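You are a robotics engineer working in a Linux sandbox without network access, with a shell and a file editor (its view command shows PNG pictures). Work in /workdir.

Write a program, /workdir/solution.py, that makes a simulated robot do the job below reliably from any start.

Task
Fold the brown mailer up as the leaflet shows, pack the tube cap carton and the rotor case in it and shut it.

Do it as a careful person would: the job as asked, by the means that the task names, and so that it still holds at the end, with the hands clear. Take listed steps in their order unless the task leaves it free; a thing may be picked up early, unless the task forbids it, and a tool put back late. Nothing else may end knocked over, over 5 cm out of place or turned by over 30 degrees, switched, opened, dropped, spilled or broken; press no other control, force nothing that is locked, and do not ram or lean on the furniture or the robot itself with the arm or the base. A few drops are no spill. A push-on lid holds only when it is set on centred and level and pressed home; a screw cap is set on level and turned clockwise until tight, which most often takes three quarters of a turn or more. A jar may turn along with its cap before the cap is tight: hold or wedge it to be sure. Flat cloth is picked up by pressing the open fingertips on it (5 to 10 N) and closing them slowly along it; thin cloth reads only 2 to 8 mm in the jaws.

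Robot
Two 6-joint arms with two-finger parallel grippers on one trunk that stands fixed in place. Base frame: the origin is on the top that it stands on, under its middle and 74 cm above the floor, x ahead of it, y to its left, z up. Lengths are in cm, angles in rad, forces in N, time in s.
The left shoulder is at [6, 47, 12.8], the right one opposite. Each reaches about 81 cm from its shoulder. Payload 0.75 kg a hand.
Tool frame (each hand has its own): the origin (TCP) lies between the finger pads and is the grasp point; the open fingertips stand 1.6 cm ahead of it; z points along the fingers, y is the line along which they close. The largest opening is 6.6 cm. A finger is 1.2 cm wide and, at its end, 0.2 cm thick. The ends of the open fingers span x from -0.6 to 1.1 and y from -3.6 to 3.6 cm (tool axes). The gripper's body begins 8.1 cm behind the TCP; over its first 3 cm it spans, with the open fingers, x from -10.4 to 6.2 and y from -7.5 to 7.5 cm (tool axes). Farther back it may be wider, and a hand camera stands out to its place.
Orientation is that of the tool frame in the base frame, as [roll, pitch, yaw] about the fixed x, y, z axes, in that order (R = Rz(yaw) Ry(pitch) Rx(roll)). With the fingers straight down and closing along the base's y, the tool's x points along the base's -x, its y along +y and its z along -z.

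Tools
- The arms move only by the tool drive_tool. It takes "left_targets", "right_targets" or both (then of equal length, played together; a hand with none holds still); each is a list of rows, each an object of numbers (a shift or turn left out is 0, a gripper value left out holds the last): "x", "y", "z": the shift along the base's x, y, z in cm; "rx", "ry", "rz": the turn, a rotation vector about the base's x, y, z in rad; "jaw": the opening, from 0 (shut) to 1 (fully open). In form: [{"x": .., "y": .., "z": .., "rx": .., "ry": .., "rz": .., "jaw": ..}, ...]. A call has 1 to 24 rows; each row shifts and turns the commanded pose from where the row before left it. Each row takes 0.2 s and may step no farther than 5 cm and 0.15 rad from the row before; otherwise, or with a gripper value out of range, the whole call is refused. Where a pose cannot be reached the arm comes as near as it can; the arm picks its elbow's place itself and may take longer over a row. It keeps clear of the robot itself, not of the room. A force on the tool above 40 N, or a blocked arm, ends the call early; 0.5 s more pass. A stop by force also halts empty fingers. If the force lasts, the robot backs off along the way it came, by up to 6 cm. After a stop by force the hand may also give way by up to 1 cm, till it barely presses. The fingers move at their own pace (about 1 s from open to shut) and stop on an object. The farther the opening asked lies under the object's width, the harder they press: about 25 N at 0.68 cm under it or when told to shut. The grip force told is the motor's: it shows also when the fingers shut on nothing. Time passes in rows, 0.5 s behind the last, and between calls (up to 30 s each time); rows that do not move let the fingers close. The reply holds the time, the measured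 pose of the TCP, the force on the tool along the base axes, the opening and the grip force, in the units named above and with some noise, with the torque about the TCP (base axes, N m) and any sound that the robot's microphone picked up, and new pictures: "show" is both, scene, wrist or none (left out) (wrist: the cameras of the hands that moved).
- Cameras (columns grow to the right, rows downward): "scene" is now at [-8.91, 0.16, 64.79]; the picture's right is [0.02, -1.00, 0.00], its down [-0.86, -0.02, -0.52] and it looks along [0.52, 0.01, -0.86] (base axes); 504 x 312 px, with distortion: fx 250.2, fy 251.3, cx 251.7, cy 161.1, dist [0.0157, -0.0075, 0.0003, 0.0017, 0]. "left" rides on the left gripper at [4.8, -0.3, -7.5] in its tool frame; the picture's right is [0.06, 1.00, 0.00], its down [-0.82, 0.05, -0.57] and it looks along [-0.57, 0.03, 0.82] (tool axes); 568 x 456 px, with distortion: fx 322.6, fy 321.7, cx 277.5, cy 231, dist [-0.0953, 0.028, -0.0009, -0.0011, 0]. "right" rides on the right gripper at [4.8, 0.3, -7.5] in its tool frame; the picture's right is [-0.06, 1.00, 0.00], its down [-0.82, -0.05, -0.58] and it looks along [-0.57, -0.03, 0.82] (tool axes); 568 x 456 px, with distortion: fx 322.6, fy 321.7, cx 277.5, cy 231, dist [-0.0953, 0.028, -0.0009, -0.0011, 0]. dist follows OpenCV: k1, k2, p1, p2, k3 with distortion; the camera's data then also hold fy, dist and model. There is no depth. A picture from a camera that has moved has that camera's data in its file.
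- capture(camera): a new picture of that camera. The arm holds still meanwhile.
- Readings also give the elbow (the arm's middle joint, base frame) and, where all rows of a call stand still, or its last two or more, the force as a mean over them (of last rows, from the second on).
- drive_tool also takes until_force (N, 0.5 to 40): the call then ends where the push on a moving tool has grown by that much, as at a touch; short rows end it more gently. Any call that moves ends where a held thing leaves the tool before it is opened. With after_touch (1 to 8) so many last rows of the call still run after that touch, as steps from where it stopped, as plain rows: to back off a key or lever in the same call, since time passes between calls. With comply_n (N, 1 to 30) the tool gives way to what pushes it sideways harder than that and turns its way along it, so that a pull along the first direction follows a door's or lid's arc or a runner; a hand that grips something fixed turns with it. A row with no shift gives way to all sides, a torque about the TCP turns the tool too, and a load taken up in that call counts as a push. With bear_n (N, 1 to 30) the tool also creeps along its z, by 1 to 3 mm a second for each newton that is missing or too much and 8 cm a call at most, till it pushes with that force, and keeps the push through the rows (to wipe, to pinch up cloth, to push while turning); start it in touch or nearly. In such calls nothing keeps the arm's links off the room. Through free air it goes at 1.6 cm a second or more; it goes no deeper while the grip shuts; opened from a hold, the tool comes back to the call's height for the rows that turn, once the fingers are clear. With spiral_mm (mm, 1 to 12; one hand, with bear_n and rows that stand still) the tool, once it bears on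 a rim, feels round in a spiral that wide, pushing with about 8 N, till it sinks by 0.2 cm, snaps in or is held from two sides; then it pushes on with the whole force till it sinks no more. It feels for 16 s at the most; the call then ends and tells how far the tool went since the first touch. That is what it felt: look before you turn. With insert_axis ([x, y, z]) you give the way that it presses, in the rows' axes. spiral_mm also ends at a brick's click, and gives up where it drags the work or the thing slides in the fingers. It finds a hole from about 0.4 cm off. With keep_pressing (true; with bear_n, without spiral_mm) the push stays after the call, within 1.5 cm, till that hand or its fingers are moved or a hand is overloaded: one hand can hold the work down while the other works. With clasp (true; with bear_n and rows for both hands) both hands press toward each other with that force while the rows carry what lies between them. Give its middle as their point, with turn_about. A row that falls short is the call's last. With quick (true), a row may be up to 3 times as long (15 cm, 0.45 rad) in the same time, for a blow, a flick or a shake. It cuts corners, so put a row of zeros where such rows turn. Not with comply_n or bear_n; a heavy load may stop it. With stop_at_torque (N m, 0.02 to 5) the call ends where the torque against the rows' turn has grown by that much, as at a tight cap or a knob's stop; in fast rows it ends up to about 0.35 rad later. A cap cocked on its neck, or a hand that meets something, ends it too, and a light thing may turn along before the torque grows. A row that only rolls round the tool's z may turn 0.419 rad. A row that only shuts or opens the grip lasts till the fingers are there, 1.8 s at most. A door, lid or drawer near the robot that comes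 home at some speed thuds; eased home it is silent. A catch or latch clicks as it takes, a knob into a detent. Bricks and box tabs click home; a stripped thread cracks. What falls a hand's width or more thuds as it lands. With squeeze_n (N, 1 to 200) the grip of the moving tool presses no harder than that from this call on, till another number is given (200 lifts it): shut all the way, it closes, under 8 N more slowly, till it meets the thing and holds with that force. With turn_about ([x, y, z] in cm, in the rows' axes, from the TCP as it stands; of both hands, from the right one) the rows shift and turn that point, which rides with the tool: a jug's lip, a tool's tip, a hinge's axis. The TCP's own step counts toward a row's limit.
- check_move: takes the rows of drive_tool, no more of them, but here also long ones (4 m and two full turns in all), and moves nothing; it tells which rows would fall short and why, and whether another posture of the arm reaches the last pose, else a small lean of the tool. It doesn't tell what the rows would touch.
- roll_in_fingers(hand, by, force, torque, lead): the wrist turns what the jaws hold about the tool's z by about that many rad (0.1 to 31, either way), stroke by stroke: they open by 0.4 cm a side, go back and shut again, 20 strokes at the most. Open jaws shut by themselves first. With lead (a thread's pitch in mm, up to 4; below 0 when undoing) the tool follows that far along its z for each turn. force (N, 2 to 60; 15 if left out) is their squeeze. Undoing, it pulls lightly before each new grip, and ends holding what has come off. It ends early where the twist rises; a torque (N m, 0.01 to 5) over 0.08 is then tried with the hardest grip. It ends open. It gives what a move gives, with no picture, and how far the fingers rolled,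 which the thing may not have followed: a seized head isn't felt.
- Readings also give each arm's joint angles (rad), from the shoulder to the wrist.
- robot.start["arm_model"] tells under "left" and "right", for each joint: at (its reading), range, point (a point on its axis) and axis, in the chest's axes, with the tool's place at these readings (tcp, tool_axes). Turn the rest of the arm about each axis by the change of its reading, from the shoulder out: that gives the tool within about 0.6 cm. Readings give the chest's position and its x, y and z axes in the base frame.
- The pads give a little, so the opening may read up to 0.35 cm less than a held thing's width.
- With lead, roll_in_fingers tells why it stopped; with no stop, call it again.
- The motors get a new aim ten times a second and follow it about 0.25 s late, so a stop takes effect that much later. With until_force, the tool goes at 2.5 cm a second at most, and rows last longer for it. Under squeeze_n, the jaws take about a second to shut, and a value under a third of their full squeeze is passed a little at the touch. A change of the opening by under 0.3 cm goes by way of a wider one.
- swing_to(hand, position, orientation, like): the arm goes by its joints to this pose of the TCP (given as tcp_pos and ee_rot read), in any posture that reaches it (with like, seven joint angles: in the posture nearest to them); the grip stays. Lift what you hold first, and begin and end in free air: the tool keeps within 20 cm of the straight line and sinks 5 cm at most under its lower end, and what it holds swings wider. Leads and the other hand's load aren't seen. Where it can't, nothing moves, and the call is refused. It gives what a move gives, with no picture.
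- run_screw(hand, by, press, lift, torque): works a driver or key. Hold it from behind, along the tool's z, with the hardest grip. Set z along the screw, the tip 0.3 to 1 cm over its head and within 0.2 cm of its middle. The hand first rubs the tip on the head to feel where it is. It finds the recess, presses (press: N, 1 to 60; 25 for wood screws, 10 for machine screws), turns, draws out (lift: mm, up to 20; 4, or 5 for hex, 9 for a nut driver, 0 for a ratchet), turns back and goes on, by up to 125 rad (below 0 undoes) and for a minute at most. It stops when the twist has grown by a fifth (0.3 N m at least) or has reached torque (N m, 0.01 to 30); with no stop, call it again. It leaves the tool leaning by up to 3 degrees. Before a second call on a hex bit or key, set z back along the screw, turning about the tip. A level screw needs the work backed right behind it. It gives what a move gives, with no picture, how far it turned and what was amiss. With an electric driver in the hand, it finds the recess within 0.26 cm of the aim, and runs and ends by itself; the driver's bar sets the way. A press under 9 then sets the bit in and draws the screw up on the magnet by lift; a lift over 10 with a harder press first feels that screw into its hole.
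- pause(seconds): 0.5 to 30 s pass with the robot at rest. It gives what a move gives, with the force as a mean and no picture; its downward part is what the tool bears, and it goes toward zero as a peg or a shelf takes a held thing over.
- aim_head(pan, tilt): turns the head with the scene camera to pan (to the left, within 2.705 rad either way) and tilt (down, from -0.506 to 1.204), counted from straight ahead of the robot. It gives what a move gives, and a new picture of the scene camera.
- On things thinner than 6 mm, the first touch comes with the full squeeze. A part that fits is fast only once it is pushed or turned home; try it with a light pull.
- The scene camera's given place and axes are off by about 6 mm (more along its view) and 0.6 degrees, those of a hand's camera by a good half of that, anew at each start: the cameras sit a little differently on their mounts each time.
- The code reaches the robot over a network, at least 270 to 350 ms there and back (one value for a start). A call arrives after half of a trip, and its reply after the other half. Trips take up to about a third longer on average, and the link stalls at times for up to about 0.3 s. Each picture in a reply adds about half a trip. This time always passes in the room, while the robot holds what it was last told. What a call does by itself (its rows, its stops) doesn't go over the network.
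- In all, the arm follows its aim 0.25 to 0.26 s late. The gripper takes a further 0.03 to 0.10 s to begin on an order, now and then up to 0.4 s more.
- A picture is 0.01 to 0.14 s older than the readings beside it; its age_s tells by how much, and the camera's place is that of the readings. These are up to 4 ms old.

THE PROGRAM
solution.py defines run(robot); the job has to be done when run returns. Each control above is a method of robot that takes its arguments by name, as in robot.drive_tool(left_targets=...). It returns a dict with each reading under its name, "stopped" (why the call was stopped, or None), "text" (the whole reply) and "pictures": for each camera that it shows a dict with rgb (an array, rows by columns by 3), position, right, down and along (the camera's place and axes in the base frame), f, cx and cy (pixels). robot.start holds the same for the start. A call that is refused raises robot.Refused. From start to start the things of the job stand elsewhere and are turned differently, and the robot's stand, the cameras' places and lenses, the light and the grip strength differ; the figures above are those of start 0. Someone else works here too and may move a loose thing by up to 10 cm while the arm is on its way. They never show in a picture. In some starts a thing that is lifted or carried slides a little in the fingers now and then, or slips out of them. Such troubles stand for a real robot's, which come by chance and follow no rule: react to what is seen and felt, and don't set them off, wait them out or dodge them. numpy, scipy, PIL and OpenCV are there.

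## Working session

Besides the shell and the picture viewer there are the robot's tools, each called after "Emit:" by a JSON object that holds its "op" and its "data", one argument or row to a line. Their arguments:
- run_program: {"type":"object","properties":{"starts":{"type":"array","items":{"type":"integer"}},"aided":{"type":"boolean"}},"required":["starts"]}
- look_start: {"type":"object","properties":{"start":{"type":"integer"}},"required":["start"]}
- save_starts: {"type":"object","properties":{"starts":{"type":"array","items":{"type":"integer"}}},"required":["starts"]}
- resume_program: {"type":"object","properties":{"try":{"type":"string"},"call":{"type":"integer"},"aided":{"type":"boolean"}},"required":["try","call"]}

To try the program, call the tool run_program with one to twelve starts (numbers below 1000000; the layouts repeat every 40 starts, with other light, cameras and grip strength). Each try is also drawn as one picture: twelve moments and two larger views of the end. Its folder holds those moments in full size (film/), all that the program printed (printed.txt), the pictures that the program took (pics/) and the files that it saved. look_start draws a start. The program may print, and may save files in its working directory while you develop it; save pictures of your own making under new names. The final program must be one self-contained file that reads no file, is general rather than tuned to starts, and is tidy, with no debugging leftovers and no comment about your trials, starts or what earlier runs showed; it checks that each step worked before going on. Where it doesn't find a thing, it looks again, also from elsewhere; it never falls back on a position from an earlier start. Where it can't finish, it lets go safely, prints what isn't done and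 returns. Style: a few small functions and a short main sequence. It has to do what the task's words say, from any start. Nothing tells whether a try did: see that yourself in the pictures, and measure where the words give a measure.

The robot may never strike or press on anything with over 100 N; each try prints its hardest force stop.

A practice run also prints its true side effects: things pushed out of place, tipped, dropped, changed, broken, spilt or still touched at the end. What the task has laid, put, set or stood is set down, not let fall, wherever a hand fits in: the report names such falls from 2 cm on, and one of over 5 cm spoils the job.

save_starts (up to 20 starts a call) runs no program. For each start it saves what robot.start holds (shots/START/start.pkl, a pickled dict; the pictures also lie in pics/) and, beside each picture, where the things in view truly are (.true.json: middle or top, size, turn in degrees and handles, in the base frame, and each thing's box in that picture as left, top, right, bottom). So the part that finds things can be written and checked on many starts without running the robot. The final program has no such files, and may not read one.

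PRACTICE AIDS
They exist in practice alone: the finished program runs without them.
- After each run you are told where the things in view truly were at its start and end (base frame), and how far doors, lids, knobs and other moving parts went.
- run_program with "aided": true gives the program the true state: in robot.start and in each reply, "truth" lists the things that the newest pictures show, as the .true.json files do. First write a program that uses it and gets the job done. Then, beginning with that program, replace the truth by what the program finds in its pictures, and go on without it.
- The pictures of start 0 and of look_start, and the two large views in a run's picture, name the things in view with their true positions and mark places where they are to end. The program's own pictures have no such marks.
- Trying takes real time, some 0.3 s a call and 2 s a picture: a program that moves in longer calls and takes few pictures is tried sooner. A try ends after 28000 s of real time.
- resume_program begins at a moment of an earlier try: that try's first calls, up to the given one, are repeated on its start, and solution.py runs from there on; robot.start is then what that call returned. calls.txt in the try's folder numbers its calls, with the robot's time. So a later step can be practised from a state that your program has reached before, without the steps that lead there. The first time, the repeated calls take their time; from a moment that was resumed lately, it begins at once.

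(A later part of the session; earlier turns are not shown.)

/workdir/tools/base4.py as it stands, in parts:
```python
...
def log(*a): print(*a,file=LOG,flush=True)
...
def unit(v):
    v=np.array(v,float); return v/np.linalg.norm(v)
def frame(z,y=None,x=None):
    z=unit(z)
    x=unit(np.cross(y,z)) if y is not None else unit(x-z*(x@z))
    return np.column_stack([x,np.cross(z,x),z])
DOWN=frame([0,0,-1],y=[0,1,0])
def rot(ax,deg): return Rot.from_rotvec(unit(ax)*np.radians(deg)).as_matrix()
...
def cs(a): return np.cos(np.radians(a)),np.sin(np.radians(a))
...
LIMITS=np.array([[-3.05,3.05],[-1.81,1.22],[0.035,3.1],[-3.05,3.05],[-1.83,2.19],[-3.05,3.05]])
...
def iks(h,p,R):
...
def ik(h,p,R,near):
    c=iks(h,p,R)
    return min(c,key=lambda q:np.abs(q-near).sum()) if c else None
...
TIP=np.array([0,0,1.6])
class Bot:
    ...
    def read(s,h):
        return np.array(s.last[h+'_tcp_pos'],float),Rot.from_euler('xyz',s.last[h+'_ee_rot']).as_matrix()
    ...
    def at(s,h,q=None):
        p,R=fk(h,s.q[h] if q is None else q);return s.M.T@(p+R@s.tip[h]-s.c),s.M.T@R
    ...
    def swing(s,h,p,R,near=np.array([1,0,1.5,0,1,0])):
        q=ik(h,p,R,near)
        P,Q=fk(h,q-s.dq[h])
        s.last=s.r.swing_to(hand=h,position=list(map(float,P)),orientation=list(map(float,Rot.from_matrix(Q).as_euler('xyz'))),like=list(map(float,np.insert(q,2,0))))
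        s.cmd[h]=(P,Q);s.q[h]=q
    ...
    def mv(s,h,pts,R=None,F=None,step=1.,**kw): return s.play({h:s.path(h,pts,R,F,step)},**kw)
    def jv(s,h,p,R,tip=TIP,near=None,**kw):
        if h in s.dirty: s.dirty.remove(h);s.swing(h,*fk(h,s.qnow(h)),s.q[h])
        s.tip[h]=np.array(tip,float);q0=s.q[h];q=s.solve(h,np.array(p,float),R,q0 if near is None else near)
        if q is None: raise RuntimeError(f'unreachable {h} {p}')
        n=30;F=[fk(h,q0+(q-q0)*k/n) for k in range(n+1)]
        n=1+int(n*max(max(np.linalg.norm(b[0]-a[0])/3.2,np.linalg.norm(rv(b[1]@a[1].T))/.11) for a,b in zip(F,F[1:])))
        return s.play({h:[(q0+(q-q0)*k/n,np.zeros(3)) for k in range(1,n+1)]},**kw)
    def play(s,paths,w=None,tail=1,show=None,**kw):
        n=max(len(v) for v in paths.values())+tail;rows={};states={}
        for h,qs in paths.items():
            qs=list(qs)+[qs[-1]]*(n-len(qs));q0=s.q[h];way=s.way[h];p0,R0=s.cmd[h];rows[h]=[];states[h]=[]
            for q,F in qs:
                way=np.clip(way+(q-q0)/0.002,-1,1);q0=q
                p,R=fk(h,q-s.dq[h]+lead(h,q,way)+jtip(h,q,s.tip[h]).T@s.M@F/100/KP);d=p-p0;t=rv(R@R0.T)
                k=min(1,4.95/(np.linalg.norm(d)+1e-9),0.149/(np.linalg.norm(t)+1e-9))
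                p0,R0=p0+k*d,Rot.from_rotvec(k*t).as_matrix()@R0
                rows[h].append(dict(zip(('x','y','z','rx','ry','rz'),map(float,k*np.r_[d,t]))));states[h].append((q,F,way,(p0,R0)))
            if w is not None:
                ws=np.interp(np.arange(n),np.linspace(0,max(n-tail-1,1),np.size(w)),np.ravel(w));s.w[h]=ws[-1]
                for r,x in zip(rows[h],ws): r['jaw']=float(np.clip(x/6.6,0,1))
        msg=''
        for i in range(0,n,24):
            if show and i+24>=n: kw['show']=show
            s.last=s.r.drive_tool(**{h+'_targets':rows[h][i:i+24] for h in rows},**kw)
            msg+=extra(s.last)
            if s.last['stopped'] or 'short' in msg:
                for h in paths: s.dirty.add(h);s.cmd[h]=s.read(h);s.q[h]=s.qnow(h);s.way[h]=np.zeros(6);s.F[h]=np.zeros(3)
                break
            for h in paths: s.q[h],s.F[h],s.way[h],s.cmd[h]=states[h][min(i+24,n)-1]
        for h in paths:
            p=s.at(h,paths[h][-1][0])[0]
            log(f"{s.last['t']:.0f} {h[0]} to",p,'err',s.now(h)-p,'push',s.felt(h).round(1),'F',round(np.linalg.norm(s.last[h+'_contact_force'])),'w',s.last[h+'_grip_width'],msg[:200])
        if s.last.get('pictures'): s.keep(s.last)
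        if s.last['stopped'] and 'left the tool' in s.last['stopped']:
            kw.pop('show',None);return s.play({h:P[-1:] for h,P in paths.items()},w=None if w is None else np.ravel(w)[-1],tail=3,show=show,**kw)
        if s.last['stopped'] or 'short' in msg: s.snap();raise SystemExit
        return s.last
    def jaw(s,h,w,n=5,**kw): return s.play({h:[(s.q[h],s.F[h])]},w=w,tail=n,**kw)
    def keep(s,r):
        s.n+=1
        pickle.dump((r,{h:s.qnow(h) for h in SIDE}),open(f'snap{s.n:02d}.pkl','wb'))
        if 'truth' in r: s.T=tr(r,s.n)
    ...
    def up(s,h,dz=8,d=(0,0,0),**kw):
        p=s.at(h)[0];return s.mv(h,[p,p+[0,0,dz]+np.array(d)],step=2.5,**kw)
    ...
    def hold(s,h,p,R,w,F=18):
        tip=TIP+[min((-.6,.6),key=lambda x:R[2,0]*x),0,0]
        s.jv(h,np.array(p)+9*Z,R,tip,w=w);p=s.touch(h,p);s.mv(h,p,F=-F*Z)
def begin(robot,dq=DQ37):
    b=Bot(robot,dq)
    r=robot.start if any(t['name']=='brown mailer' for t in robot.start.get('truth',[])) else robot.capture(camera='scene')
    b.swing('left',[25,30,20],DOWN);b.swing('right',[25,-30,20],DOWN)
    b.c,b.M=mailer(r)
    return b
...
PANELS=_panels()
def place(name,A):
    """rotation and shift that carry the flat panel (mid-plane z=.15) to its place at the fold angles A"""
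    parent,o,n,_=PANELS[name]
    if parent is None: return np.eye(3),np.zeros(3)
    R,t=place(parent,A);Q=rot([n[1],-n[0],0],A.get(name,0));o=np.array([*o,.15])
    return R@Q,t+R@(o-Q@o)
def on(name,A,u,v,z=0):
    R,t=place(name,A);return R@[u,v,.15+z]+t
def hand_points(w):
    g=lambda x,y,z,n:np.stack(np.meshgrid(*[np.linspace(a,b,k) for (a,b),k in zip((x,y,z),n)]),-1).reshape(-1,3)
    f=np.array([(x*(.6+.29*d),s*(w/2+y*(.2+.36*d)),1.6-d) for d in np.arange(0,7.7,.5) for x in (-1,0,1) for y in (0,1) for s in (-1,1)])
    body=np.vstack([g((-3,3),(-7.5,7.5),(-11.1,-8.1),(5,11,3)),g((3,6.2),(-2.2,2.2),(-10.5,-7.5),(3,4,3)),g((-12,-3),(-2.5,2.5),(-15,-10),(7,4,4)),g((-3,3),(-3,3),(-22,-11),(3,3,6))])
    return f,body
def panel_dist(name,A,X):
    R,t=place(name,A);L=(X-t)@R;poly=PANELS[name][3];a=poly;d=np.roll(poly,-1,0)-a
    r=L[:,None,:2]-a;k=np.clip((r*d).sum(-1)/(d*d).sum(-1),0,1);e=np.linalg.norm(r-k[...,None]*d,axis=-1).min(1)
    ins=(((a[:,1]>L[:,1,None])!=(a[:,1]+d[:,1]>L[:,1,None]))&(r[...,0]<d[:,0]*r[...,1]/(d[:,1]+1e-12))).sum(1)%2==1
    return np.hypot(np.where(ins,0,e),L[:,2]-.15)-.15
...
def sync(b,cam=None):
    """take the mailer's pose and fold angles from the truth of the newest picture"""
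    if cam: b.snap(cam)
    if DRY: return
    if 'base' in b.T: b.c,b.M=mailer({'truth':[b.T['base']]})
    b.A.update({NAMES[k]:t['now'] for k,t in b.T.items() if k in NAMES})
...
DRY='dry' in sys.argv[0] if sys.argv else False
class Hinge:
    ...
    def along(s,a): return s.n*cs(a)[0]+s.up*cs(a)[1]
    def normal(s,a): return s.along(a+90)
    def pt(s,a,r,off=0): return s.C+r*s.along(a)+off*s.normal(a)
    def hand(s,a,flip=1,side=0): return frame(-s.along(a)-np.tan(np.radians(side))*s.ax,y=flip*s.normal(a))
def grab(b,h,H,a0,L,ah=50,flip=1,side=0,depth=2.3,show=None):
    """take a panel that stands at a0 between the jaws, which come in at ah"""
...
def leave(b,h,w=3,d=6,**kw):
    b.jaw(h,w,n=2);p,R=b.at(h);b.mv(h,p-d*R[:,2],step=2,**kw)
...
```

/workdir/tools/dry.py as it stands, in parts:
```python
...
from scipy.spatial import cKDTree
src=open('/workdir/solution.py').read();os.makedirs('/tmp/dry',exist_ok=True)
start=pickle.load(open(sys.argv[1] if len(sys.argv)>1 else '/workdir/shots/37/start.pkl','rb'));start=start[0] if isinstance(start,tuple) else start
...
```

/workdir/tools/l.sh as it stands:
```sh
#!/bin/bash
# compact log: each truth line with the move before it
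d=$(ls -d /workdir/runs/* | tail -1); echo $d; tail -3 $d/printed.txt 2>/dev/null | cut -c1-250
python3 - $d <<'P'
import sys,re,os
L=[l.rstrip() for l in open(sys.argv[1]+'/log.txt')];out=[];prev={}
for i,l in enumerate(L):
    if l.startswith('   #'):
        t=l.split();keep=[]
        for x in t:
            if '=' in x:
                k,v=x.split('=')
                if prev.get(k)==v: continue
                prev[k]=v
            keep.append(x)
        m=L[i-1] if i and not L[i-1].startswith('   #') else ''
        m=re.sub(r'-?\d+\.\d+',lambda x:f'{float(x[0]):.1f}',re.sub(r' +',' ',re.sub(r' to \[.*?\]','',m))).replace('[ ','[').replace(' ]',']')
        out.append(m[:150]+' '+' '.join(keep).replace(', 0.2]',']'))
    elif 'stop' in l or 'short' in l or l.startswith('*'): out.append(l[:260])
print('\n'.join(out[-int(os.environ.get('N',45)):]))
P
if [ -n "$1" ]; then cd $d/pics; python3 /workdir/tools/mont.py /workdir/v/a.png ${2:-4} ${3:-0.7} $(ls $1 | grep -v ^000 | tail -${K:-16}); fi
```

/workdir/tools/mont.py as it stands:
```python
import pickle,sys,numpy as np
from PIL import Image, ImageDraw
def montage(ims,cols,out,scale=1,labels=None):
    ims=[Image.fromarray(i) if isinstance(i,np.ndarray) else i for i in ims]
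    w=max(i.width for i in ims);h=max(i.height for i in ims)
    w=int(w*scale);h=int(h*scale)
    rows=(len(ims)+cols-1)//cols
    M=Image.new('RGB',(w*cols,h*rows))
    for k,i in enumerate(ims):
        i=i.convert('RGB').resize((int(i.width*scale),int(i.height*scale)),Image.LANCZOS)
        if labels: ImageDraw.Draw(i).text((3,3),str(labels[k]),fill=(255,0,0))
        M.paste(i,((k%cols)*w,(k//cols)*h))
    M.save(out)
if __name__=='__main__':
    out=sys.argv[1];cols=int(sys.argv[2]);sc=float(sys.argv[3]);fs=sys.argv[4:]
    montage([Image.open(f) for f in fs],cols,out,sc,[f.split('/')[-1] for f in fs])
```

Emit:
{"op": "resume_program", "data": {
  "try": "030_start37",
  "call": 42,
  "aided": true
}}

```text
start 37: the program ran to its end; ended at 132 s after 12 calls; force stops 0; side effects: none; picture: runs/031_start37/film.png
truly, at the start (base frame, cm): brown mailer middle [22.7, 2.4, 0.2], turned 95.0 degrees; tube cap carton middle [18.8, 30.3, 0.9], turned 23.0 degrees; brown mailer inside top [22.3, 2.3, 0.3], turned 95.0 degrees; rotor case middle [18.2, -29.6, 0.9], turned 30.0 degrees; brown mailer left wall top middle [24.0, -12.2, 0.2], turned to -0.0 degrees (shut 90.0, open 0.0); brown mailer left outer wall middle [23.7, -8.9, 0.2], turned to -0.0 degrees (shut 90.0, open 0.0); brown mailer left inner wall middle [24.3, -15.3, 0.2], turned to -0.0 degrees (shut 90.0, open 0.0); brown mailer left front ear middle [31.6, -7.1, 0.2], turned to -0.0 degrees (shut 90.0, open 0.0); brown mailer left back ear middle [15.7, -8.6, 0.2], turned to 0.0 degrees (shut 90.0, open 0.0); brown mailer front wall middle [30.7, 3.1, 0.2], turned to 0.0 degrees (shut 90.0, open 0.0); brown mailer right front ear middle [29.7, 13.3, 0.2], turned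 to -0.0 degrees (shut 90.0, open 0.0); brown mailer back wall middle [14.6, 1.6, 0.2], turned to -0.0 degrees (shut 90.0, open 0.0); brown mailer right outer wall middle [21.7, 13.6, 0.2], turned to -0.0 degrees (shut 90.0, open 0.0); brown mailer right wall top middle [21.4, 16.9, 0.2], turned to -0.0 degrees (shut 90.0, open 0.0); brown mailer right inner wall middle [21.1, 20.1, 0.2], turned to -0.0 degrees (shut 90.0, open 0.0); brown mailer left lid wing middle [7.6, -8.4, 0.2], turned to 0.0 degrees (shut 90.0, open 0.0)
truly, at the end (base frame, cm): brown mailer middle [18.1, 2.8, 0.2], turned 89.0 degrees; tube cap carton middle [18.8, 30.3, 0.9], turned 23.0 degrees; brown mailer inside top [17.7, 2.8, 0.3], turned 89.0 degrees; rotor case middle [18.2, -29.6, 0.9], turned 30.0 degrees; brown mailer front wall middle [24.2, 2.6, 2.9], turned to 72.3 degrees (shut 90.0, open 0.0); brown mailer left front ear middle [23.9, -7.6, 2.8], turned to -1.2 degrees (shut 90.0, open 0.0); brown mailer right front ear middle [24.4, 12.9, 2.8], turned to -1.2 degrees (shut 90.0, open 0.0); brown mailer left outer wall middle [17.9, -8.5, 0.2], turned to 0.1 degrees (shut 90.0, open 0.0); brown mailer left wall top middle [17.8, -11.8, 0.2], turned to -0.3 degrees (shut 90.0, open 0.0); brown mailer left inner wall middle [17.7, -14.8, 1.2], turned to 21.0 degrees (shut 90.0, open 0.0); brown mailer right outer wall middle [18.4, 14.1, 0.2], turned to 0.1 degrees (shut 90.0, open 0.0); brown mailer back wall middle [10.0, 2.9, 0.2], turned to 0.0 degrees (shut 90.0, open 0.0); brown mailer right inner wall middle [18.5, 20.3, 1.2], turned to 20.7 degrees (shut 90.0, open 0.0); brown mailer left back ear middle [9.9, -7.3, 0.2], turned to 0.0 degrees (shut 90.0, open 0.0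); brown mailer right wall top middle [18.5, 17.3, 0.2], turned to -0.2 degrees (shut 90.0, open 0.0); brown mailer right back ear middle [10.4, 13.2, 0.2], turned to 0.4 degrees (shut 90.0, open 0.0)
truly, parts that move: brown mailer left wall top turns from 90 (shut) to 0 (open) degrees: -0 at the start, -0.3 to -0 on the way, -0.3 at the end; brown mailer left outer wall turns from 90 (shut) to 0 (open) degrees: -0 at the start, -0 to 0.3 on the way, 0.1 at the end; brown mailer left inner wall turns from 90 (shut) to 0 (open) degrees: -0 at the start, -0 to 21.2 on the way, 21 at the end; brown mailer left front ear turns from 90 (shut) to 0 (open) degrees: -0 at the start, -1.9 to -0 on the way, -1.2 at the end; brown mailer left back ear turns from 90 (shut) to 0 (open) degrees: 0 at the start, 0 to 0 on the way, 0 at the end; brown mailer front wall turns from 90 (shut) to 0 (open) degrees: 0 at the start, 0 to 137 on the way, 72.3 at the end; brown mailer right front ear turns from 90 (shut) to 0 (open) degrees: -0 at the start, -1.9 to 0.1 on the way, -1.2 at the end; brown mailer back wall turns from 90 (shut) to 0 (open) degrees: -0 at the start, -0 to -0 on the way, 0 at the end
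```

```bash
cd /workdir && tools/l.sh
```

```text
/workdir/runs/031_start37
 #1 [22.7, 2.5] y94 t0 front=17 innerR=21 innerL=21 wingL=18
112 r err [0.4 -0.2 0.4] push [-2.3 2.3 -3.6] F 12 w 2.9 #2 [22.7, 2.5] y94 t0
116 r err [-0.0 -0.0 0.1] push [-0.3 -0.1 -1.9] F 12 w 0.3 #3 [21.7, 2.2] y95 t0 front=43
120 r err [-0.8 0.6 0.5] push [9.9 4.7 -14.9] F 17 w 0.3 #4 [22.7, 2.9] y94 t0 front=137 fearR=-2 fearL=-2
125 r err [-0.2 -0.6 -0.7] push [-0.3 0.6 -0.9] F 6 w 2.8 #5 [18.9, 2.7] y89 t0 front=73
127 r err [-0.1 -0.8 -0.1] push [2.3 7.7 -20.3] F 31 w 2.8 #6 [18.3, 2.7] y89 t0
130 r err [0.1 -0.1 -0.1] push [-0.4 -0.1 -0.5] F 6 w 6.0 #7 [18.1, 2.8] y89 t0 front=72
132 r err [0.1 -0.1 -0.1] push [-0.3 -0.2 0.] F 4 w 6.0 #8 [18.1, 2.8] y89 t0
```

```bash
cd /workdir && cat >> tools/base4.py <<'E'
def carry(b,h,name,As,F=None,**kw):
    """move the hand, which holds the panel, through these fold angles"""
    p,R=b.at(h);Q,t=place(name,b.A);p,R=Q.T@(p-t),Q.T@R;P=[];Rs=[]
    for A in As:
        b.A.update(A);Q,t=place(name,b.A);P.append(Q@p+t);Rs.append(Q@R)
    return b.mv(h,P,Rs,F=F,step=2,**kw)
def ramp(n,**ends): return [{k:np.interp(i,np.linspace(0,n,len(v)),v) for k,v in ends.items()} for i in range(1,n+1)]
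def press(b,h,p,lu,lv,y,F=12,w=6.6):
    z=unit([-np.tan(np.radians(lu)),-np.tan(np.radians(lv)),-1]);yy=np.cross(Z,z)
    b.hold(h,[*p,.3],frame(z,y=yy*np.sign(yy@y) if np.linalg.norm(yy)>.01 else y),w,F)
E
cat tools/base4.py - > solution.py <<'E'
def run(robot):
    b=begin(robot);sync(b,'scene')
    if DRY: b.A.update(front=72,wingL=18,innerL=21,innerR=21);b.c=np.array([18.1,2.8,0]);b.M=np.eye(3)
    press(b,'right',(-1,0),10,0,V,F=10)
    p=b.at('right')[0];b.mv('right',p+[5,0,0],F=-10*Z+4*U);b.mv('right',p+[5,0,0],F=-3*Z,tail=0);b.up('right',10,show='wrist');sync(b)
    if DRY: b.c=np.array([23.1,2.8,0])
    h='left';H=Hinge([-17,7.2,.15],V)
    a0=b.A['wingL'];b.A['wingL']=45
    b.jv(h,[-12,22,15],H.hand(70,1,-15))
    press(b,'right',(-1.5,1),20,0,V)
    grab(b,h,H,a0,4.9,45,flip=1,side=-15,show='wrist')
    B=Hinge([-5.16,0,.15],-U)
    for a0,a1,w0,w1 in ((0,45,45,22),(45,90,22,0)):
        As=ramp(8,back=(a0,a1),wingL=(w0,w1));carry(b,h,'wingL',As,F=[4*B.normal(A['back']) for A in As],show='both')
    b.mv(h,b.at(h)[0],F=-10*Z+4*U)
    b.up('right',9,d=[6,-8,0]);b.jv('right',[3,-28,18],DOWN,show='scene')
    for a0,a1,l0,l1 in ((90,125,0,-20),(125,160,-20,-50)):
        As=ramp(7,back=(a0,a1),lid=(l0,l1));carry(b,h,'wingL',As,F=-10*Z+2*U,show='both')
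    carry(b,h,'wingL',ramp(12,back=(160,85),lid=(-50,-21)),F=-4*Z,show='both')
    leave(b,h,d=7,show='both')
E
python3 tools/dry.py shots/37/start.pkl | grep -v "{f:[a-zA-Z]*: [-0-9.]*}"; tail -1 runs/031_start37/calls.txt
```

```text
path:108 < mv:112 < carry:285 < run:303 < <module>:52 RuntimeError('unreachable left [-15.55   9.37   6.01] [ 1.57 -0.17  2.71 -2.96  0.32  1.68] [ 1.53 -0.19  2.72 -0.   -0.33 -1.27]')
54 131.7 s drive_tool
```

```bash
cd /workdir && cat > tools/plan.py <<'E'
import os;os.makedirs('/tmp/dry',exist_ok=True);os.chdir('/tmp/dry')
exec(open('/workdir/tools/base4.py').read())
def branch(h,poses,c=(23,0,0),head=0):
    """poses: (tip point,R) in box coords -> per IK branch: ok, min|q5|, max step, limit margin"""
    M=rot(Z,head);out=[]
    P=[(np.array(c)+M@(p-R@TIP),M@R) for p,R in poses]
    for q in iks(h,*P[0]):
        Q=[q]
        for p,R in P[1:]:
            q=ik(h,p,R,q)
            if q is None or abs(q-Q[-1]).max()>.9: break
            Q.append(q)
        Q=np.array(Q)
        out.append((len(Q)==len(P),len(Q),round(abs(Q[:,4]).min(),2),round(abs(np.diff(Q,axis=0)).max(),2) if len(Q)>1 else 0,round(min((Q-LIMITS[:,0]).min(),(LIMITS[:,1]-Q).min()),2),Q[0,3:].round(1).tolist(),Q[-1,3:].round(1).tolist()))
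    return max(out) if out else None
def clear(poses,As,w=.3,skip=()):
    m={}
    f,body=hand_points(w)
    for (p,R),A in zip(poses,As):
        X=(body-TIP)@R.T+p;m['table']=min(m.get('table',99),X[:,2].min())
        for n in PANELS:
            if n not in skip and on(n,A,*PANELS[n][3].mean(0))[2]>.5: m[n]=min(m.get(n,99),panel_dist(n,A,X).min())
    return {k:round(float(v),1) for k,v in m.items() if v<2}
E
cat > /tmp/t.py <<'E'
exec(open('/workdir/tools/plan.py').read())
H=Hinge([-17,7.2,.15],V)
for flip in (1,-1):
  for side in (-35,-25,-15,0,15):
    A=dict(front=72,wingL=45,innerL=21,back=0,lid=0);R=H.hand(45,flip,side);p=H.pt(45,2.6)
    Q,t=place('wingL',A);p0,R0=Q.T@(p-t),Q.T@R
    As=[dict(A)];poses=[]
    for k in ramp(16,back=(0,90),wingL=(45,0))+ramp(14,back=(90,160),lid=(0,-50)): A.update(k);As.append(dict(A))
    for A in As: Q,t=place('wingL',A);poses.append((Q@p0+t,Q@R0))
    print(flip,side,branch('left',poses),clear(poses,As))
E
python3 /tmp/t.py | sed 's/np.float64//g'
```

```text
1 -35 (False, 10, (0.11), (0.36), (0.55), [-1.5, 0.9, 0.4], [-2.2, 0.1, 1.4]) {'table': 1.1}
1 -25 (True, 31, (0.25), (0.42), (0.35), [1.5, -0.7, -2.7], [-1.4, -1.0, 1.0]) {}
1 -15 (True, 31, (0.3), (0.39), (0.43), [1.2, -0.5, -2.6], [-1.2, -1.1, 0.8]) {'innerL': 1.3}
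1 0 (True, 31, (0.22), (0.44), (0.39), [-0.0, -0.2, -1.6], [-0.9, -1.4, 0.5]) {'table': 1.2, 'innerL': -0.1}
1 15 (True, 31, (0.46), (0.13), (0.02), [-1.2, -0.5, -0.6], [-0.7, -1.8, 0.4]) {'table': -1.7, 'innerL': -0.1}
-1 -35 (False, 10, (0.11), (0.36), (0.55), [1.6, -0.9, 0.4], [0.9, -0.1, 1.4]) {'table': 1.1}
-1 -25 (False, 11, (0.25), (0.42), (0.06), [1.5, -0.7, 0.4], [-0.7, -0.4, 3.0]) {'table': 1.3}
-1 -15 (False, 11, (0.3), (0.39), (0.08), [1.2, -0.5, 0.6], [-0.8, -0.7, 3.0]) {'table': -1.2}
-1 0 (False, 13, (0.22), (0.44), (0.06), [-0.0, -0.2, 1.6], [-0.9, -1.3, 3.0]) {'table': -4.4, 'innerL': 0.4}
-1 15 (True, 31, (0.46), (0.13), (0.38), [1.9, 0.5, -0.6], [2.4, 1.8, 0.4]) {'table': -8.0, 'innerL': -0.1}
```

```bash
cd /workdir && cat >> tools/base4.py <<'E'
def go(b,h,p,R,wrist):
    b.tip[h]=TIP;b.dirty.discard(h);b.swing(h,b.c+b.M@(np.array(p)-R@TIP),b.M@R,np.r_[b.q[h][:3],wrist]);b.way[h]=np.zeros(6)
E
python3 - <<'E'
s=open('tools/base4.py').read()
r=open('solution.py').read();r=r[r.index('def run'):]
r=r.replace("b.jv(h,[-12,22,15],H.hand(70,1,-15))","go(b,h,[-19,16,10],H.hand(45,1,-20),[1.3,-.6,-2.6])").replace("side=-15","side=-20")
open('solution.py','w').write(s+r)
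E
python3 tools/dry.py shots/37/start.pkl | grep -v "{f:[a-zA-Z]*: [-0-9.]*}"
```

```text
path:108 < mv:112 < carry:285 < run:305 < <module>:52 RuntimeError('unreachable left [-14.33   9.5    7.73] [ 1.54 -0.22  2.72 -2.96  0.3   1.8 ] [ 1.5  -0.24  2.72  0.   -0.31 -1.15]')
```

```bash
cd /workdir && python3 - <<'E'
s=open('tools/base4.py').read()
s=s.replace("""b.swing(h,b.c+b.M@(np.array(p)-R@TIP),b.M@R,np.r_[b.q[h][:3],wrist])""","""P=b.c+b.M@(np.array(p)-R@TIP);q=max(iks(h,P,b.M@R),key=lambda q:q[4]*wrist);log('* go',q);b.swing(h,P,b.M@R,q)""")
open('tools/base4.py','w').write(s)
r=open('solution.py').read();r=r[r.index('def run'):]
r=r.replace("[1.3,-.6,-2.6]","-1")
open('solution.py','w').write(s+r)
E
python3 tools/dry.py shots/37/start.pkl | grep -v "{f:[a-zA-Z]*: [-0-9.]*}"; grep go /tmp/dry/log.txt
```

```text
path:108 < mv:112 < carry:285 < run:305 < <module>:52 RuntimeError('unreachable left [-14.33   9.5    7.73] [ 1.54 -0.22  2.72 -2.96  0.3   1.8 ] [ 1.5  -0.24  2.72  0.   -0.31 -1.15]')
* go [ 2.16 -0.43  2.66 -1.13  0.81 -0.05]
```

```bash
cd /workdir && sed -i "s/go(b,h,\[-19,16,10\],H.hand(45,1,-20),-1)/go(b,h,[-16,12,10],H.hand(40,1,-10),-1)/; s/side=-20/side=-14/" solution.py && python3 tools/dry.py shots/37/start.pkl | grep -v "{f:[a-zA-Z]*: [-0-9.]*}"; grep go /tmp/dry/log.txt
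```

```text
path:108 < mv:112 < carry:285 < run:305 < <module>:52 RuntimeError('unreachable left [-15.55   9.37   6.01] [ 1.59 -0.15  2.7  -2.89  0.32  1.58] [ 1.55 -0.17  2.71  0.07 -0.32 -1.37]')
* go [ 1.74 -0.43  2.69 -1.43  0.3  -0.03]
```

```bash
cd /workdir && sed -i "s/H.hand(40,1,-10),-1)/H.hand(20,1,-10),-1)/" solution.py && python3 tools/dry.py shots/37/start.pkl | grep -v "{f:[a-zA-Z]*: [-0-9.]*}"; grep go /tmp/dry/log.txt
```

```text
32 carry:285 l [-12.8   9.6   9.2] {q5x10: 1.0, f:wingL: -0.1}
41 run:307 r [ 4.7 -7.1  9.1] {B:lid: 0.4}
55 leave:265 l [-9.  16.6 12.9] {lim: 0.9}
* go [ 1.78 -0.28  2.9   0.56 -0.76 -1.92]
```

Emit:
{"op": "resume_program", "data": {
  "try": "031_start37",
  "call": 54,
  "aided": true
}}

```text
start 37: the program ran to its end; ended at 165 s after 18 calls; force stops 1, the hardest at 40 N; side effects: mailer is still touched; picture: runs/032_start37/film.png
truly, at the start (base frame, cm): brown mailer middle [22.7, 2.4, 0.2], turned 95.0 degrees; tube cap carton middle [18.8, 30.3, 0.9], turned 23.0 degrees; brown mailer inside top [22.3, 2.3, 0.3], turned 95.0 degrees; rotor case middle [18.2, -29.6, 0.9], turned 30.0 degrees; brown mailer left wall top middle [24.0, -12.2, 0.2], turned to -0.0 degrees (shut 90.0, open 0.0); brown mailer left outer wall middle [23.7, -8.9, 0.2], turned to -0.0 degrees (shut 90.0, open 0.0); brown mailer left inner wall middle [24.3, -15.3, 0.2], turned to -0.0 degrees (shut 90.0, open 0.0); brown mailer left front ear middle [31.6, -7.1, 0.2], turned to -0.0 degrees (shut 90.0, open 0.0); brown mailer left back ear middle [15.7, -8.6, 0.2], turned to 0.0 degrees (shut 90.0, open 0.0); brown mailer front wall middle [30.7, 3.1, 0.2], turned to 0.0 degrees (shut 90.0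, open 0.0); brown mailer right front ear middle [29.7, 13.3, 0.2], turned to -0.0 degrees (shut 90.0, open 0.0); brown mailer back wall middle [14.6, 1.6, 0.2], turned to -0.0 degrees (shut 90.0, open 0.0); brown mailer right outer wall middle [21.7, 13.6, 0.2], turned to -0.0 degrees (shut 90.0, open 0.0); brown mailer right wall top middle [21.4, 16.9, 0.2], turned to -0.0 degrees (shut 90.0, open 0.0); brown mailer right inner wall middle [21.1, 20.1, 0.2], turned to -0.0 degrees (shut 90.0, open 0.0); brown mailer left lid wing middle [7.6, -8.4, 0.2], turned to 0.0 degrees (shut 90.0, open 0.0)
truly, at the end (base frame, cm): brown mailer middle [22.1, 3.1, 0.2], turned 88.0 degrees; tube cap carton middle [18.8, 30.3, 0.9], turned 23.0 degrees; brown mailer inside top [21.7, 3.1, 0.3], turned 88.0 degrees; rotor case middle [18.2, -29.6, 0.9], turned 30.0 degrees; brown mailer right lid wing middle [6.3, 12.9, 0.8], turned to 17.7 degrees (shut 90.0, open 0.0); brown mailer back wall middle [14.0, 3.4, 0.2], turned to 0.0 degrees (shut 90.0, open 0.0); brown mailer front wall middle [28.1, 2.8, 2.9], turned to 71.6 degrees (shut 90.0, open 0.0); brown mailer right back ear middle [14.5, 13.6, 0.2], turned to 0.4 degrees (shut 90.0, open 0.0); brown mailer right outer wall middle [22.5, 14.3, 0.2], turned to 0.0 degrees (shut 90.0, open 0.0); brown mailer right front ear middle [28.5, 13.1, 2.8], turned to -1.1 degrees (shut 90.0, open 0.0); brown mailer lid middle [6.0, 3.6, 0.2], turned to -0.0 degrees (shut 90.0, open 0.0); brown mailer left outer wall middle [21.6, -8.2, 0.2], turned to 0.2 degrees (shut 90.0, open 0.0); brown mailer left back ear middle [13.7, -6.9, 0.2], turned to 0.1 degrees (shut 90.0, open 0.0); brown mailer tuck flap middle [-1.5, 3.9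, 0.2], turned to 0.3 degrees (shut 90.0, open 0.0); brown mailer right wall top middle [22.6, 17.6, 0.2], turned to -0.2 degrees (shut 90.0, open 0.0); brown mailer left front ear middle [27.8, -7.4, 2.8], turned to -1.1 degrees (shut 90.0, open 0.0)
truly, parts that move: brown mailer left wall top turns from 90 (shut) to 0 (open) degrees: -0 at the start, -0.3 to -0 on the way, -0.3 at the end; brown mailer left outer wall turns from 90 (shut) to 0 (open) degrees: -0 at the start, -0 to 0.6 on the way, 0.2 at the end; brown mailer left inner wall turns from 90 (shut) to 0 (open) degrees: -0 at the start, -0 to 21.1 on the way, 20.8 at the end; brown mailer left front ear turns from 90 (shut) to 0 (open) degrees: -0 at the start, -1.9 to -0 on the way, -1.1 at the end; brown mailer left back ear turns from 90 (shut) to 0 (open) degrees: 0 at the start, 0 to 0.1 on the way, 0.1 at the end; brown mailer front wall turns from 90 (shut) to 0 (open) degrees: 0 at the start, 0 to 137 on the way, 71.6 at the end; brown mailer right front ear turns from 90 (shut) to 0 (open) degrees: -0 at the start, -1.9 to 0.1 on the way, -1.1 at the end; brown mailer back wall turns from 90 (shut) to 0 (open) degrees: -0 at the start, -0 to 0.1 on the way, 0 at the end
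```

```bash
cd /workdir && tools/l.sh '*scene*.png' 3 0.9
```

```text
/workdir/runs/032_start37
 #1 [18.1, 2.8] y89 t0 front=72 innerR=21 innerL=21 wingL=18
150 r err [0.2 -0.0 -0.1] push [-0.5 0.3 0.8] F 3 w 6.6 #2 [22.1, 3.1] y88 t0
* go [ 1.79 -0.31  2.93  0.52 -0.75 -1.91]
164 l to [-17.    10.05   0.57] err [-0.41  0.61  0.75] push [0. 0. 0.] F 2 w 2.66 stopped in row 7 (left hand): the force on the tool passed its limit at 40 N (the readings are from after the stop); the commanded pose is now the measured one
164 l err [-0.4 0.6 0.8] push [0. 0. 0.] F 2 w 2.7 stopped in row 7 (left hand): the force on the tool passed its limit at 40 N (the readings are from #3 [22.1, 3.1] y88 t0
 #4 [22.1, 3.1] y88 t0
```

```bash
cd /workdir && cat >> tools/base4.py <<'E'
def grab(b,h,H,a0,L,ah=50,flip=1,side=0,depth=2.3,show=None,clear=.45):
    """take a panel that stands at a0 between the jaws, which come in at ah"""
    E=H.pt(a0,L,-.15)-clear*H.normal(ah)
    d=min(depth,(E[2]-.15-.2*cs(ah)[0]-.6*abs(cs(side)[1])*cs(ah)[1])/cs(ah)[1]);psi=ah-a0
    gap=d*np.tan(np.radians(psi))+.3;w=gap+2*clear+.3;depth=d/cs(psi)[0]
    R=H.hand(ah,flip,side);p=E-d*H.along(ah)+w/2*H.normal(ah)
    b.jv(h,p-4*R[:,2],R,w=w);b.mv(h,p,show=show)
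    mid=lambda a:H.pt(a,L-depth)-H.normal(ah)*depth*cs(ah-a)[1]/2
    b.mv(h,mid(a0),w=gap,tail=2)
    b.mv(h,[mid(a) for a in np.linspace(a0,ah,6)[1:]],w=[gap,0],F=-2*Z,tail=3,show=show,squeeze_n=200)
    log('* depth',depth)
    return L-depth
E
cat tools/base4.py - > solution.py <<'E'
def run(robot):
    b=begin(robot);sync(b,'scene')
    if DRY: b.A.update(front=72,wingL=18,innerL=21,innerR=21);b.c=np.array([22.1,3.1,0]);b.M=np.eye(3)
    h='left';H=Hinge([-16.5,7.2,.15],V)
    a0=b.A['wingL'];b.A['wingL']=43
    go(b,h,[-16,12,10],H.hand(20,1,-10),-1)
    press(b,'right',(-1.5,1),20,0,V)
    grab(b,h,H,a0,4.9,43,flip=1,side=-14,show='wrist')
    B=Hinge([-5.16,0,.15],-U)
    for a0,a1,w0,w1 in ((0,45,43,22),(45,90,22,0)):
        As=ramp(8,back=(a0,a1),wingL=(w0,w1));carry(b,h,'wingL',As,F=[4*B.normal(A['back']) for A in As],show='both')
    b.mv(h,b.at(h)[0],F=-10*Z+4*U)
    b.up('right',9,d=[7,-8,0]);b.jv('right',[3,-28,18],DOWN,show='scene')
    for a0,a1,l0,l1,F in ((90,128,0,0,-8*Z+2*U),(128,135,0,-45,-12*Z),(135,160,-45,-70,-10*Z)):
        As=ramp(7,back=(a0,a1),lid=(l0,l1));carry(b,h,'wingL',As,F=F,show='both')
    carry(b,h,'wingL',ramp(12,back=(160,85),lid=(-70,-32)),F=-4*Z,show='both')
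    leave(b,h,d=5,show='both')
E
python3 tools/dry.py shots/37/start.pkl | grep -v "{f:[a-zA-Z]*: [-0-9.]*}"; awk '$2>148 && $2<152' runs/032_start37/calls.txt
```

```text
29 run:316 r [ 5.5 -7.   9.1] {B:lid: 0.2}
45 leave:265 l [-9.7 15.7 11.3] {lim: 0.4}
64 149.8 s drive_tool
```

Emit:
{"op": "resume_program", "data": {
  "try": "032_start37",
  "call": 64,
  "aided": true
}}

```text
start 37: the program ran to its end; ended at 208 s after 24 calls; force stops 0; side effects: none; picture: runs/033_start37/film.png
truly, at the start (base frame, cm): brown mailer middle [22.7, 2.4, 0.2], turned 95.0 degrees; tube cap carton middle [18.8, 30.3, 0.9], turned 23.0 degrees; brown mailer inside top [22.3, 2.3, 0.3], turned 95.0 degrees; rotor case middle [18.2, -29.6, 0.9], turned 30.0 degrees; brown mailer left wall top middle [24.0, -12.2, 0.2], turned to -0.0 degrees (shut 90.0, open 0.0); brown mailer left outer wall middle [23.7, -8.9, 0.2], turned to -0.0 degrees (shut 90.0, open 0.0); brown mailer left inner wall middle [24.3, -15.3, 0.2], turned to -0.0 degrees (shut 90.0, open 0.0); brown mailer left front ear middle [31.6, -7.1, 0.2], turned to -0.0 degrees (shut 90.0, open 0.0); brown mailer left back ear middle [15.7, -8.6, 0.2], turned to 0.0 degrees (shut 90.0, open 0.0); brown mailer front wall middle [30.7, 3.1, 0.2], turned to 0.0 degrees (shut 90.0, open 0.0); brown mailer right front ear middle [29.7, 13.3, 0.2], turned to -0.0 degrees (shut 90.0, open 0.0); brown mailer back wall middle [14.6, 1.6, 0.2], turned to -0.0 degrees (shut 90.0, open 0.0); brown mailer right outer wall middle [21.7, 13.6, 0.2], turned to -0.0 degrees (shut 90.0, open 0.0); brown mailer right wall top middle [21.4, 16.9, 0.2], turned to -0.0 degrees (shut 90.0, open 0.0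); brown mailer right inner wall middle [21.1, 20.1, 0.2], turned to -0.0 degrees (shut 90.0, open 0.0); brown mailer left lid wing middle [7.6, -8.4, 0.2], turned to 0.0 degrees (shut 90.0, open 0.0)
truly, at the end (base frame, cm): brown mailer middle [22.8, 3.0, 0.2], turned 86.0 degrees; tube cap carton middle [18.8, 30.3, 0.9], turned 23.0 degrees; brown mailer inside top [22.4, 3.0, 0.3], turned 86.0 degrees; rotor case middle [18.2, -29.6, 0.9], turned 30.0 degrees; brown mailer right back ear middle [15.6, 13.8, 0.2], turned to 0.4 degrees (shut 90.0, open 0.0); brown mailer right lid wing middle [7.5, 13.3, 1.0], turned to 22.3 degrees (shut 90.0, open 0.0); brown mailer right inner wall middle [24.1, 20.6, 1.3], turned to 20.5 degrees (shut 90.0, open 0.0); brown mailer right wall top middle [23.9, 17.6, 0.2], turned to -0.2 degrees (shut 90.0, open 0.0); brown mailer right outer wall middle [23.6, 14.3, 0.2], turned to 0.7 degrees (shut 90.0, open 0.0); brown mailer back wall middle [14.7, 3.6, 0.2], turned to 0.3 degrees (shut 90.0, open 0.0); brown mailer right front ear middle [29.6, 12.8, 2.8], turned to -1.1 degrees (shut 90.0, open 0.0); brown mailer lid middle [6.8, 4.2, 0.2], turned to -0.2 degrees (shut 90.0, open 0.0); brown mailer left inner wall middle [21.6, -14.5, 1.4], turned to 20.7 degrees (shut 90.0, open 0.0); brown mailer tuck flap middle [-0.7, 4.7, 0.2], turned to -0.2 degrees (shut 90.0, open 0.0); brown mailer left wall top middle [21.8, -11.5, 0.3], turned to 1.0 degrees (shut 90.0, open 0.0); brown mailer left front ear middle [28.2, -7.6, 2.8], turned to -1.1 degrees (shut 90.0, open 0.0)
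truly, parts that move: brown mailer left wall top turns from 90 (shut) to 0 (open) degrees: -0 at the start, -0.3 to 1 on the way, 1 at the end; brown mailer left outer wall turns from 90 (shut) to 0 (open) degrees: -0 at the start, -0 to 0.8 on the way, 0.8 at the end; brown mailer left inner wall turns from 90 (shut) to 0 (open) degrees: -0 at the start, -0 to 21 on the way, 20.7 at the end; brown mailer left front ear turns from 90 (shut) to 0 (open) degrees: -0 at the start, -1.2 to -0 on the way, -1.1 at the end; brown mailer left back ear turns from 90 (shut) to 0 (open) degrees: 0 at the start, 0 to 1.4 on the way, 1.4 at the end; brown mailer front wall turns from 90 (shut) to 0 (open) degrees: 0 at the start, 0 to 72.3 on the way, 71.5 at the end; brown mailer right front ear turns from 90 (shut) to 0 (open) degrees: -0 at the start, -1.2 to -0 on the way, -1.1 at the end; brown mailer back wall turns from 90 (shut) to 0 (open) degrees: -0 at the start, -0 to 0.3 on the way, 0.3 at the end
```

```bash
cd /workdir && tools/l.sh '*scene*.png' 3 0.9
```

```text
/workdir/runs/033_start37
 #1 [22.1, 3.1] y88 t0 front=72 innerR=21 innerL=21 wingL=18
* go [ 1.79 -0.31  2.93  0.52 -0.75 -1.91]
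170 l err [-0.1 -0.0 0.0] push [0.8 -10.6 -5.6] F 4 w 2.0 #2 [22.1, 3.1] y88 t0
174 l err [0. 0.1 0.2] push [1.6 -6.6 -8.1] F 7 w 0.2 #3 [22.1, 3.1] y88 t0 wingL=41
* depth 1.2528546828155858
178 l to [-12.21  10.58   9.13] err [-0.41  0.15 -0.84] push [0. 0. 0.] F 2 w 0.0 stopped in row 17 (left hand): the held thing left the tool; the commanded pose is now the measured one
178 l err [-0.4 0.1 -0.8] push [0. 0. 0.] F 2 w 0.0 stopped in row 17 (left hand): the held thing left the tool; the commanded pose is now the measure #4 [22.8, 3.0] y86 t0 wingL=22
180 l err [0.5 -0.4 0.7] push [-1.1 9.3 1.7] F 2 w 0.0 #5 [22.8, 3.0] y86 t0
185 l err [0.9 -0.3 0.5] push [-7.1 40.1 9.5] F 3 w 0.0 #6 [22.8, 3.0] y86 t0 innerL=20
192 r err [0.6 0.5 1.5] push [2.9 1.7 -10.] F 6 w 6.6 #7 [22.8, 3.0] y86 t0
195 l err [0.4 0. -1.1] push [-1.8 15.9 5.5] F 4 w 0.0 #8 [22.8, 3.0] y86 t0
197 l err [-0.1 0.5 -1.8] push [-3.8 16.9 7.4] F 5 w 0.0 #9 [22.8, 3.0] y86 t0
200 l err [-0.1 0.2 -1.4] push [-2.5 16.3 5.5] F 4 w 0.0 #10 [22.8, 3.0] y86 t0
204 l err [0.1 0.1 -0.5] push [-2. 5.3 3.] F 5 w 0.0 #11 [22.8, 3.0] y86 t0
208 l err [0.1 -0.3 0.3] push [-14.1 61.8 11.8] F 5 w 3.0 #12 [22.8, 3.0] y86 t0
```

```bash
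cd /workdir && ls runs/033_start37/pics | head -30; cd runs/033_start37/pics; python3 /workdir/tools/mont.py /workdir/v/a.png 2 0.9 $(ls *left*.png | grep -v ^000 | head -2) $(ls *scene*.png | grep -v ^000 | sed -n 2,3p); grep -c . ../log.txt; cut -c1-150 ../log.txt | sed -n 9,16p
```

```text
090_right.json
090_right.png
093_scene.json
093_scene.png
101_left.json
101_left.png
104_left.json
104_left.png
105_left.json
105_left.png
105_scene.json
105_scene.png
106_left.json
106_left.png
106_scene.json
106_scene.png
107_left.json
107_left.png
107_scene.json
107_scene.png
110_scene.json
110_scene.png
111_left.json
111_left.png
111_scene.json
111_scene.png
112_left.json
112_left.png
112_scene.json
112_scene.png
34
   #2 [22.1, 3.1, 0.2] y88 t0  front=72 wingL=18
171 l to [-16.5   10.86   1.06] err [-0.08 -0.23  0.16] push [1.2 7.2 0.4] F 5 w 0.7 
174 l to [-16.5    9.87   2.64] err [0.   0.05 0.16] push [ 1.6 -6.6 -8.1] F 7 w 0.19 
   #3 [22.1, 3.1, 0.2] y88 t0  front=72 wingL=41
* depth 1.2528546828155858
178 l to [-12.21  10.58   9.13] err [-0.41  0.15 -0.84] push [0. 0. 0.] F 2 w 0.0 stopped in row 17 (left hand): the held thing left the tool; the com
   #4 [22.8, 3.0, 0.2] y86 t0  front=72 wingL=22
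180 l to [-12.21  10.58   9.13] err [ 0.49 -0.44  0.67] push [-1.1  9.3  1.7] F 2 w 0.0 
```

View /workdir/v/a.png

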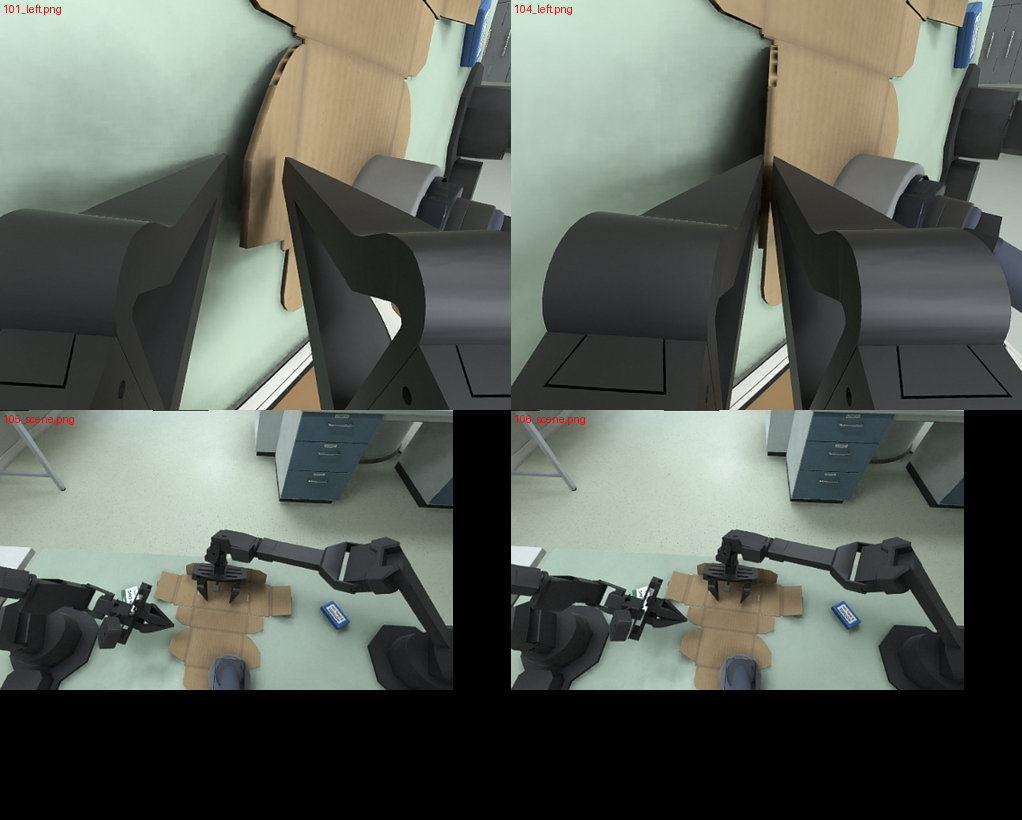

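```bash
cd /workdir && ls runs/033_start37/film; python3 -c "
from PIL import Image
import glob
f=sorted(glob.glob('runs/033_start37/film/*'));print(Image.open(f[0]).size, Image.open('runs/033_start37/film.png').size)
im=Image.open('runs/033_start37/film.png');im.thumbnail((1100,1100));im.save('v/a.png')"
```

```text
00_130s.png
01_139s.png
02_154s.png
03_162s.png
04_171s.png
05_180s.png
06_185s.png
07_195s.png
08_197s.png
09_200s.png
10_208s.png
11_208s.png
(640, 400) (1280, 1000)
```

View /workdir/v/a.png

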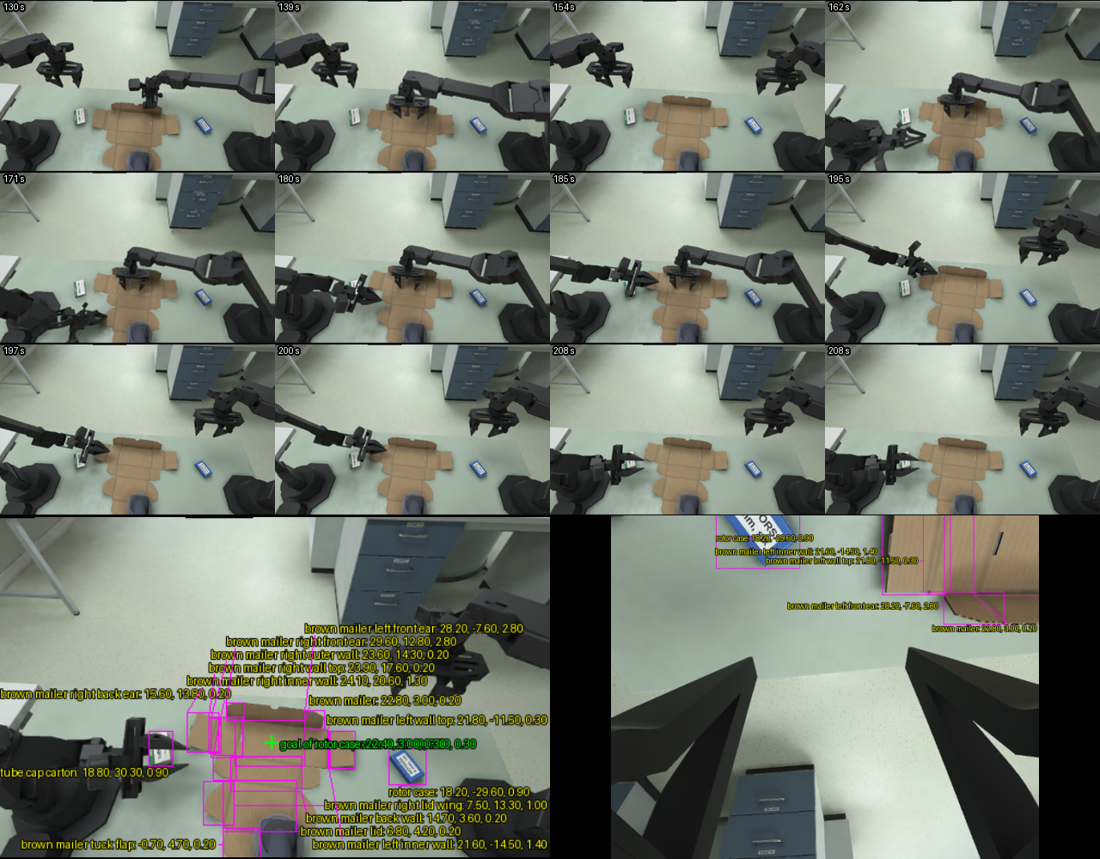

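```bash
cd /workdir && python3 - <<'E'
s=open('tools/base4.py').read()
s=s.replace("""        if s.last.get('pictures'): s.keep(s.last)
""","""        if s.last.get('pictures'): s.keep(s.last)
        s.save()
""")
s=s.replace("""    def keep(s,r):""","""    def save(s):
        pickle.dump((s.last['t'],{k:v for k,v in vars(s).items() if k not in ('r','last','T')}),open('state.pkl','ab'))
    def keep(s,r):""")
s=s.replace("""    b=Bot(robot,dq)
""","""    b=Bot(robot,dq)
    if 'STATE' in globals():
        import base64;vars(b).update(pickle.loads(base64.b64decode(STATE)));b.T={};return b
""")
open('tools/base4.py','w').write(s)
E
cat > tools/st.py <<'E'
"""st.py RUN TIME: append the saved Bot state at the call nearest that time to solution.py; prints the call number"""
import sys,pickle,glob,base64
d=glob.glob(f'/workdir/runs/{sys.argv[1]}_*')[0];t=float(sys.argv[2]);f=open(d+'/state.pkl','rb');S=[]
try:
    while 1: S.append(pickle.load(f))
except EOFError: pass
ts,st=min(S,key=lambda s:abs(s[0]-t))
c=min((l.split() for l in open(d+'/calls.txt') if l[0].isdigit()),key=lambda l:abs(float(l[1])-ts))
open('/workdir/solution.py','a').write(f'\nSTATE={base64.b64encode(pickle.dumps(st))!r}\n');print(d.split('/')[-1],'t',ts,'call',c)
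E
sed -i 's/^try: G\[.run.\](Stub())/stub=Stub()\nif "STATE" in G:\n    import base64;S=pickle.loads(base64.b64decode(G["STATE"]));stub.pose=dict(S["cmd"]);stub.q=dict(S["q"]);stub.w=dict(S["w"]);stub.start=stub.reply()\ntry: G["run"](stub)/' tools/dry.py
python3 - <<'E'
s=open('/workdir/tools/base4.py').read()
r=open('/workdir/solution.py').read();r=r[r.index('def run'):r.index('    for a0,a1,w0')]
r+='''    for a in (3,6,10,15,22,30):
        carry(b,h,'wingL',[dict(back=a)],F=2*B.normal(a),show='both')
'''
open('/workdir/solution.py','w').write(s+r)
E
```

```text
(no output)
```

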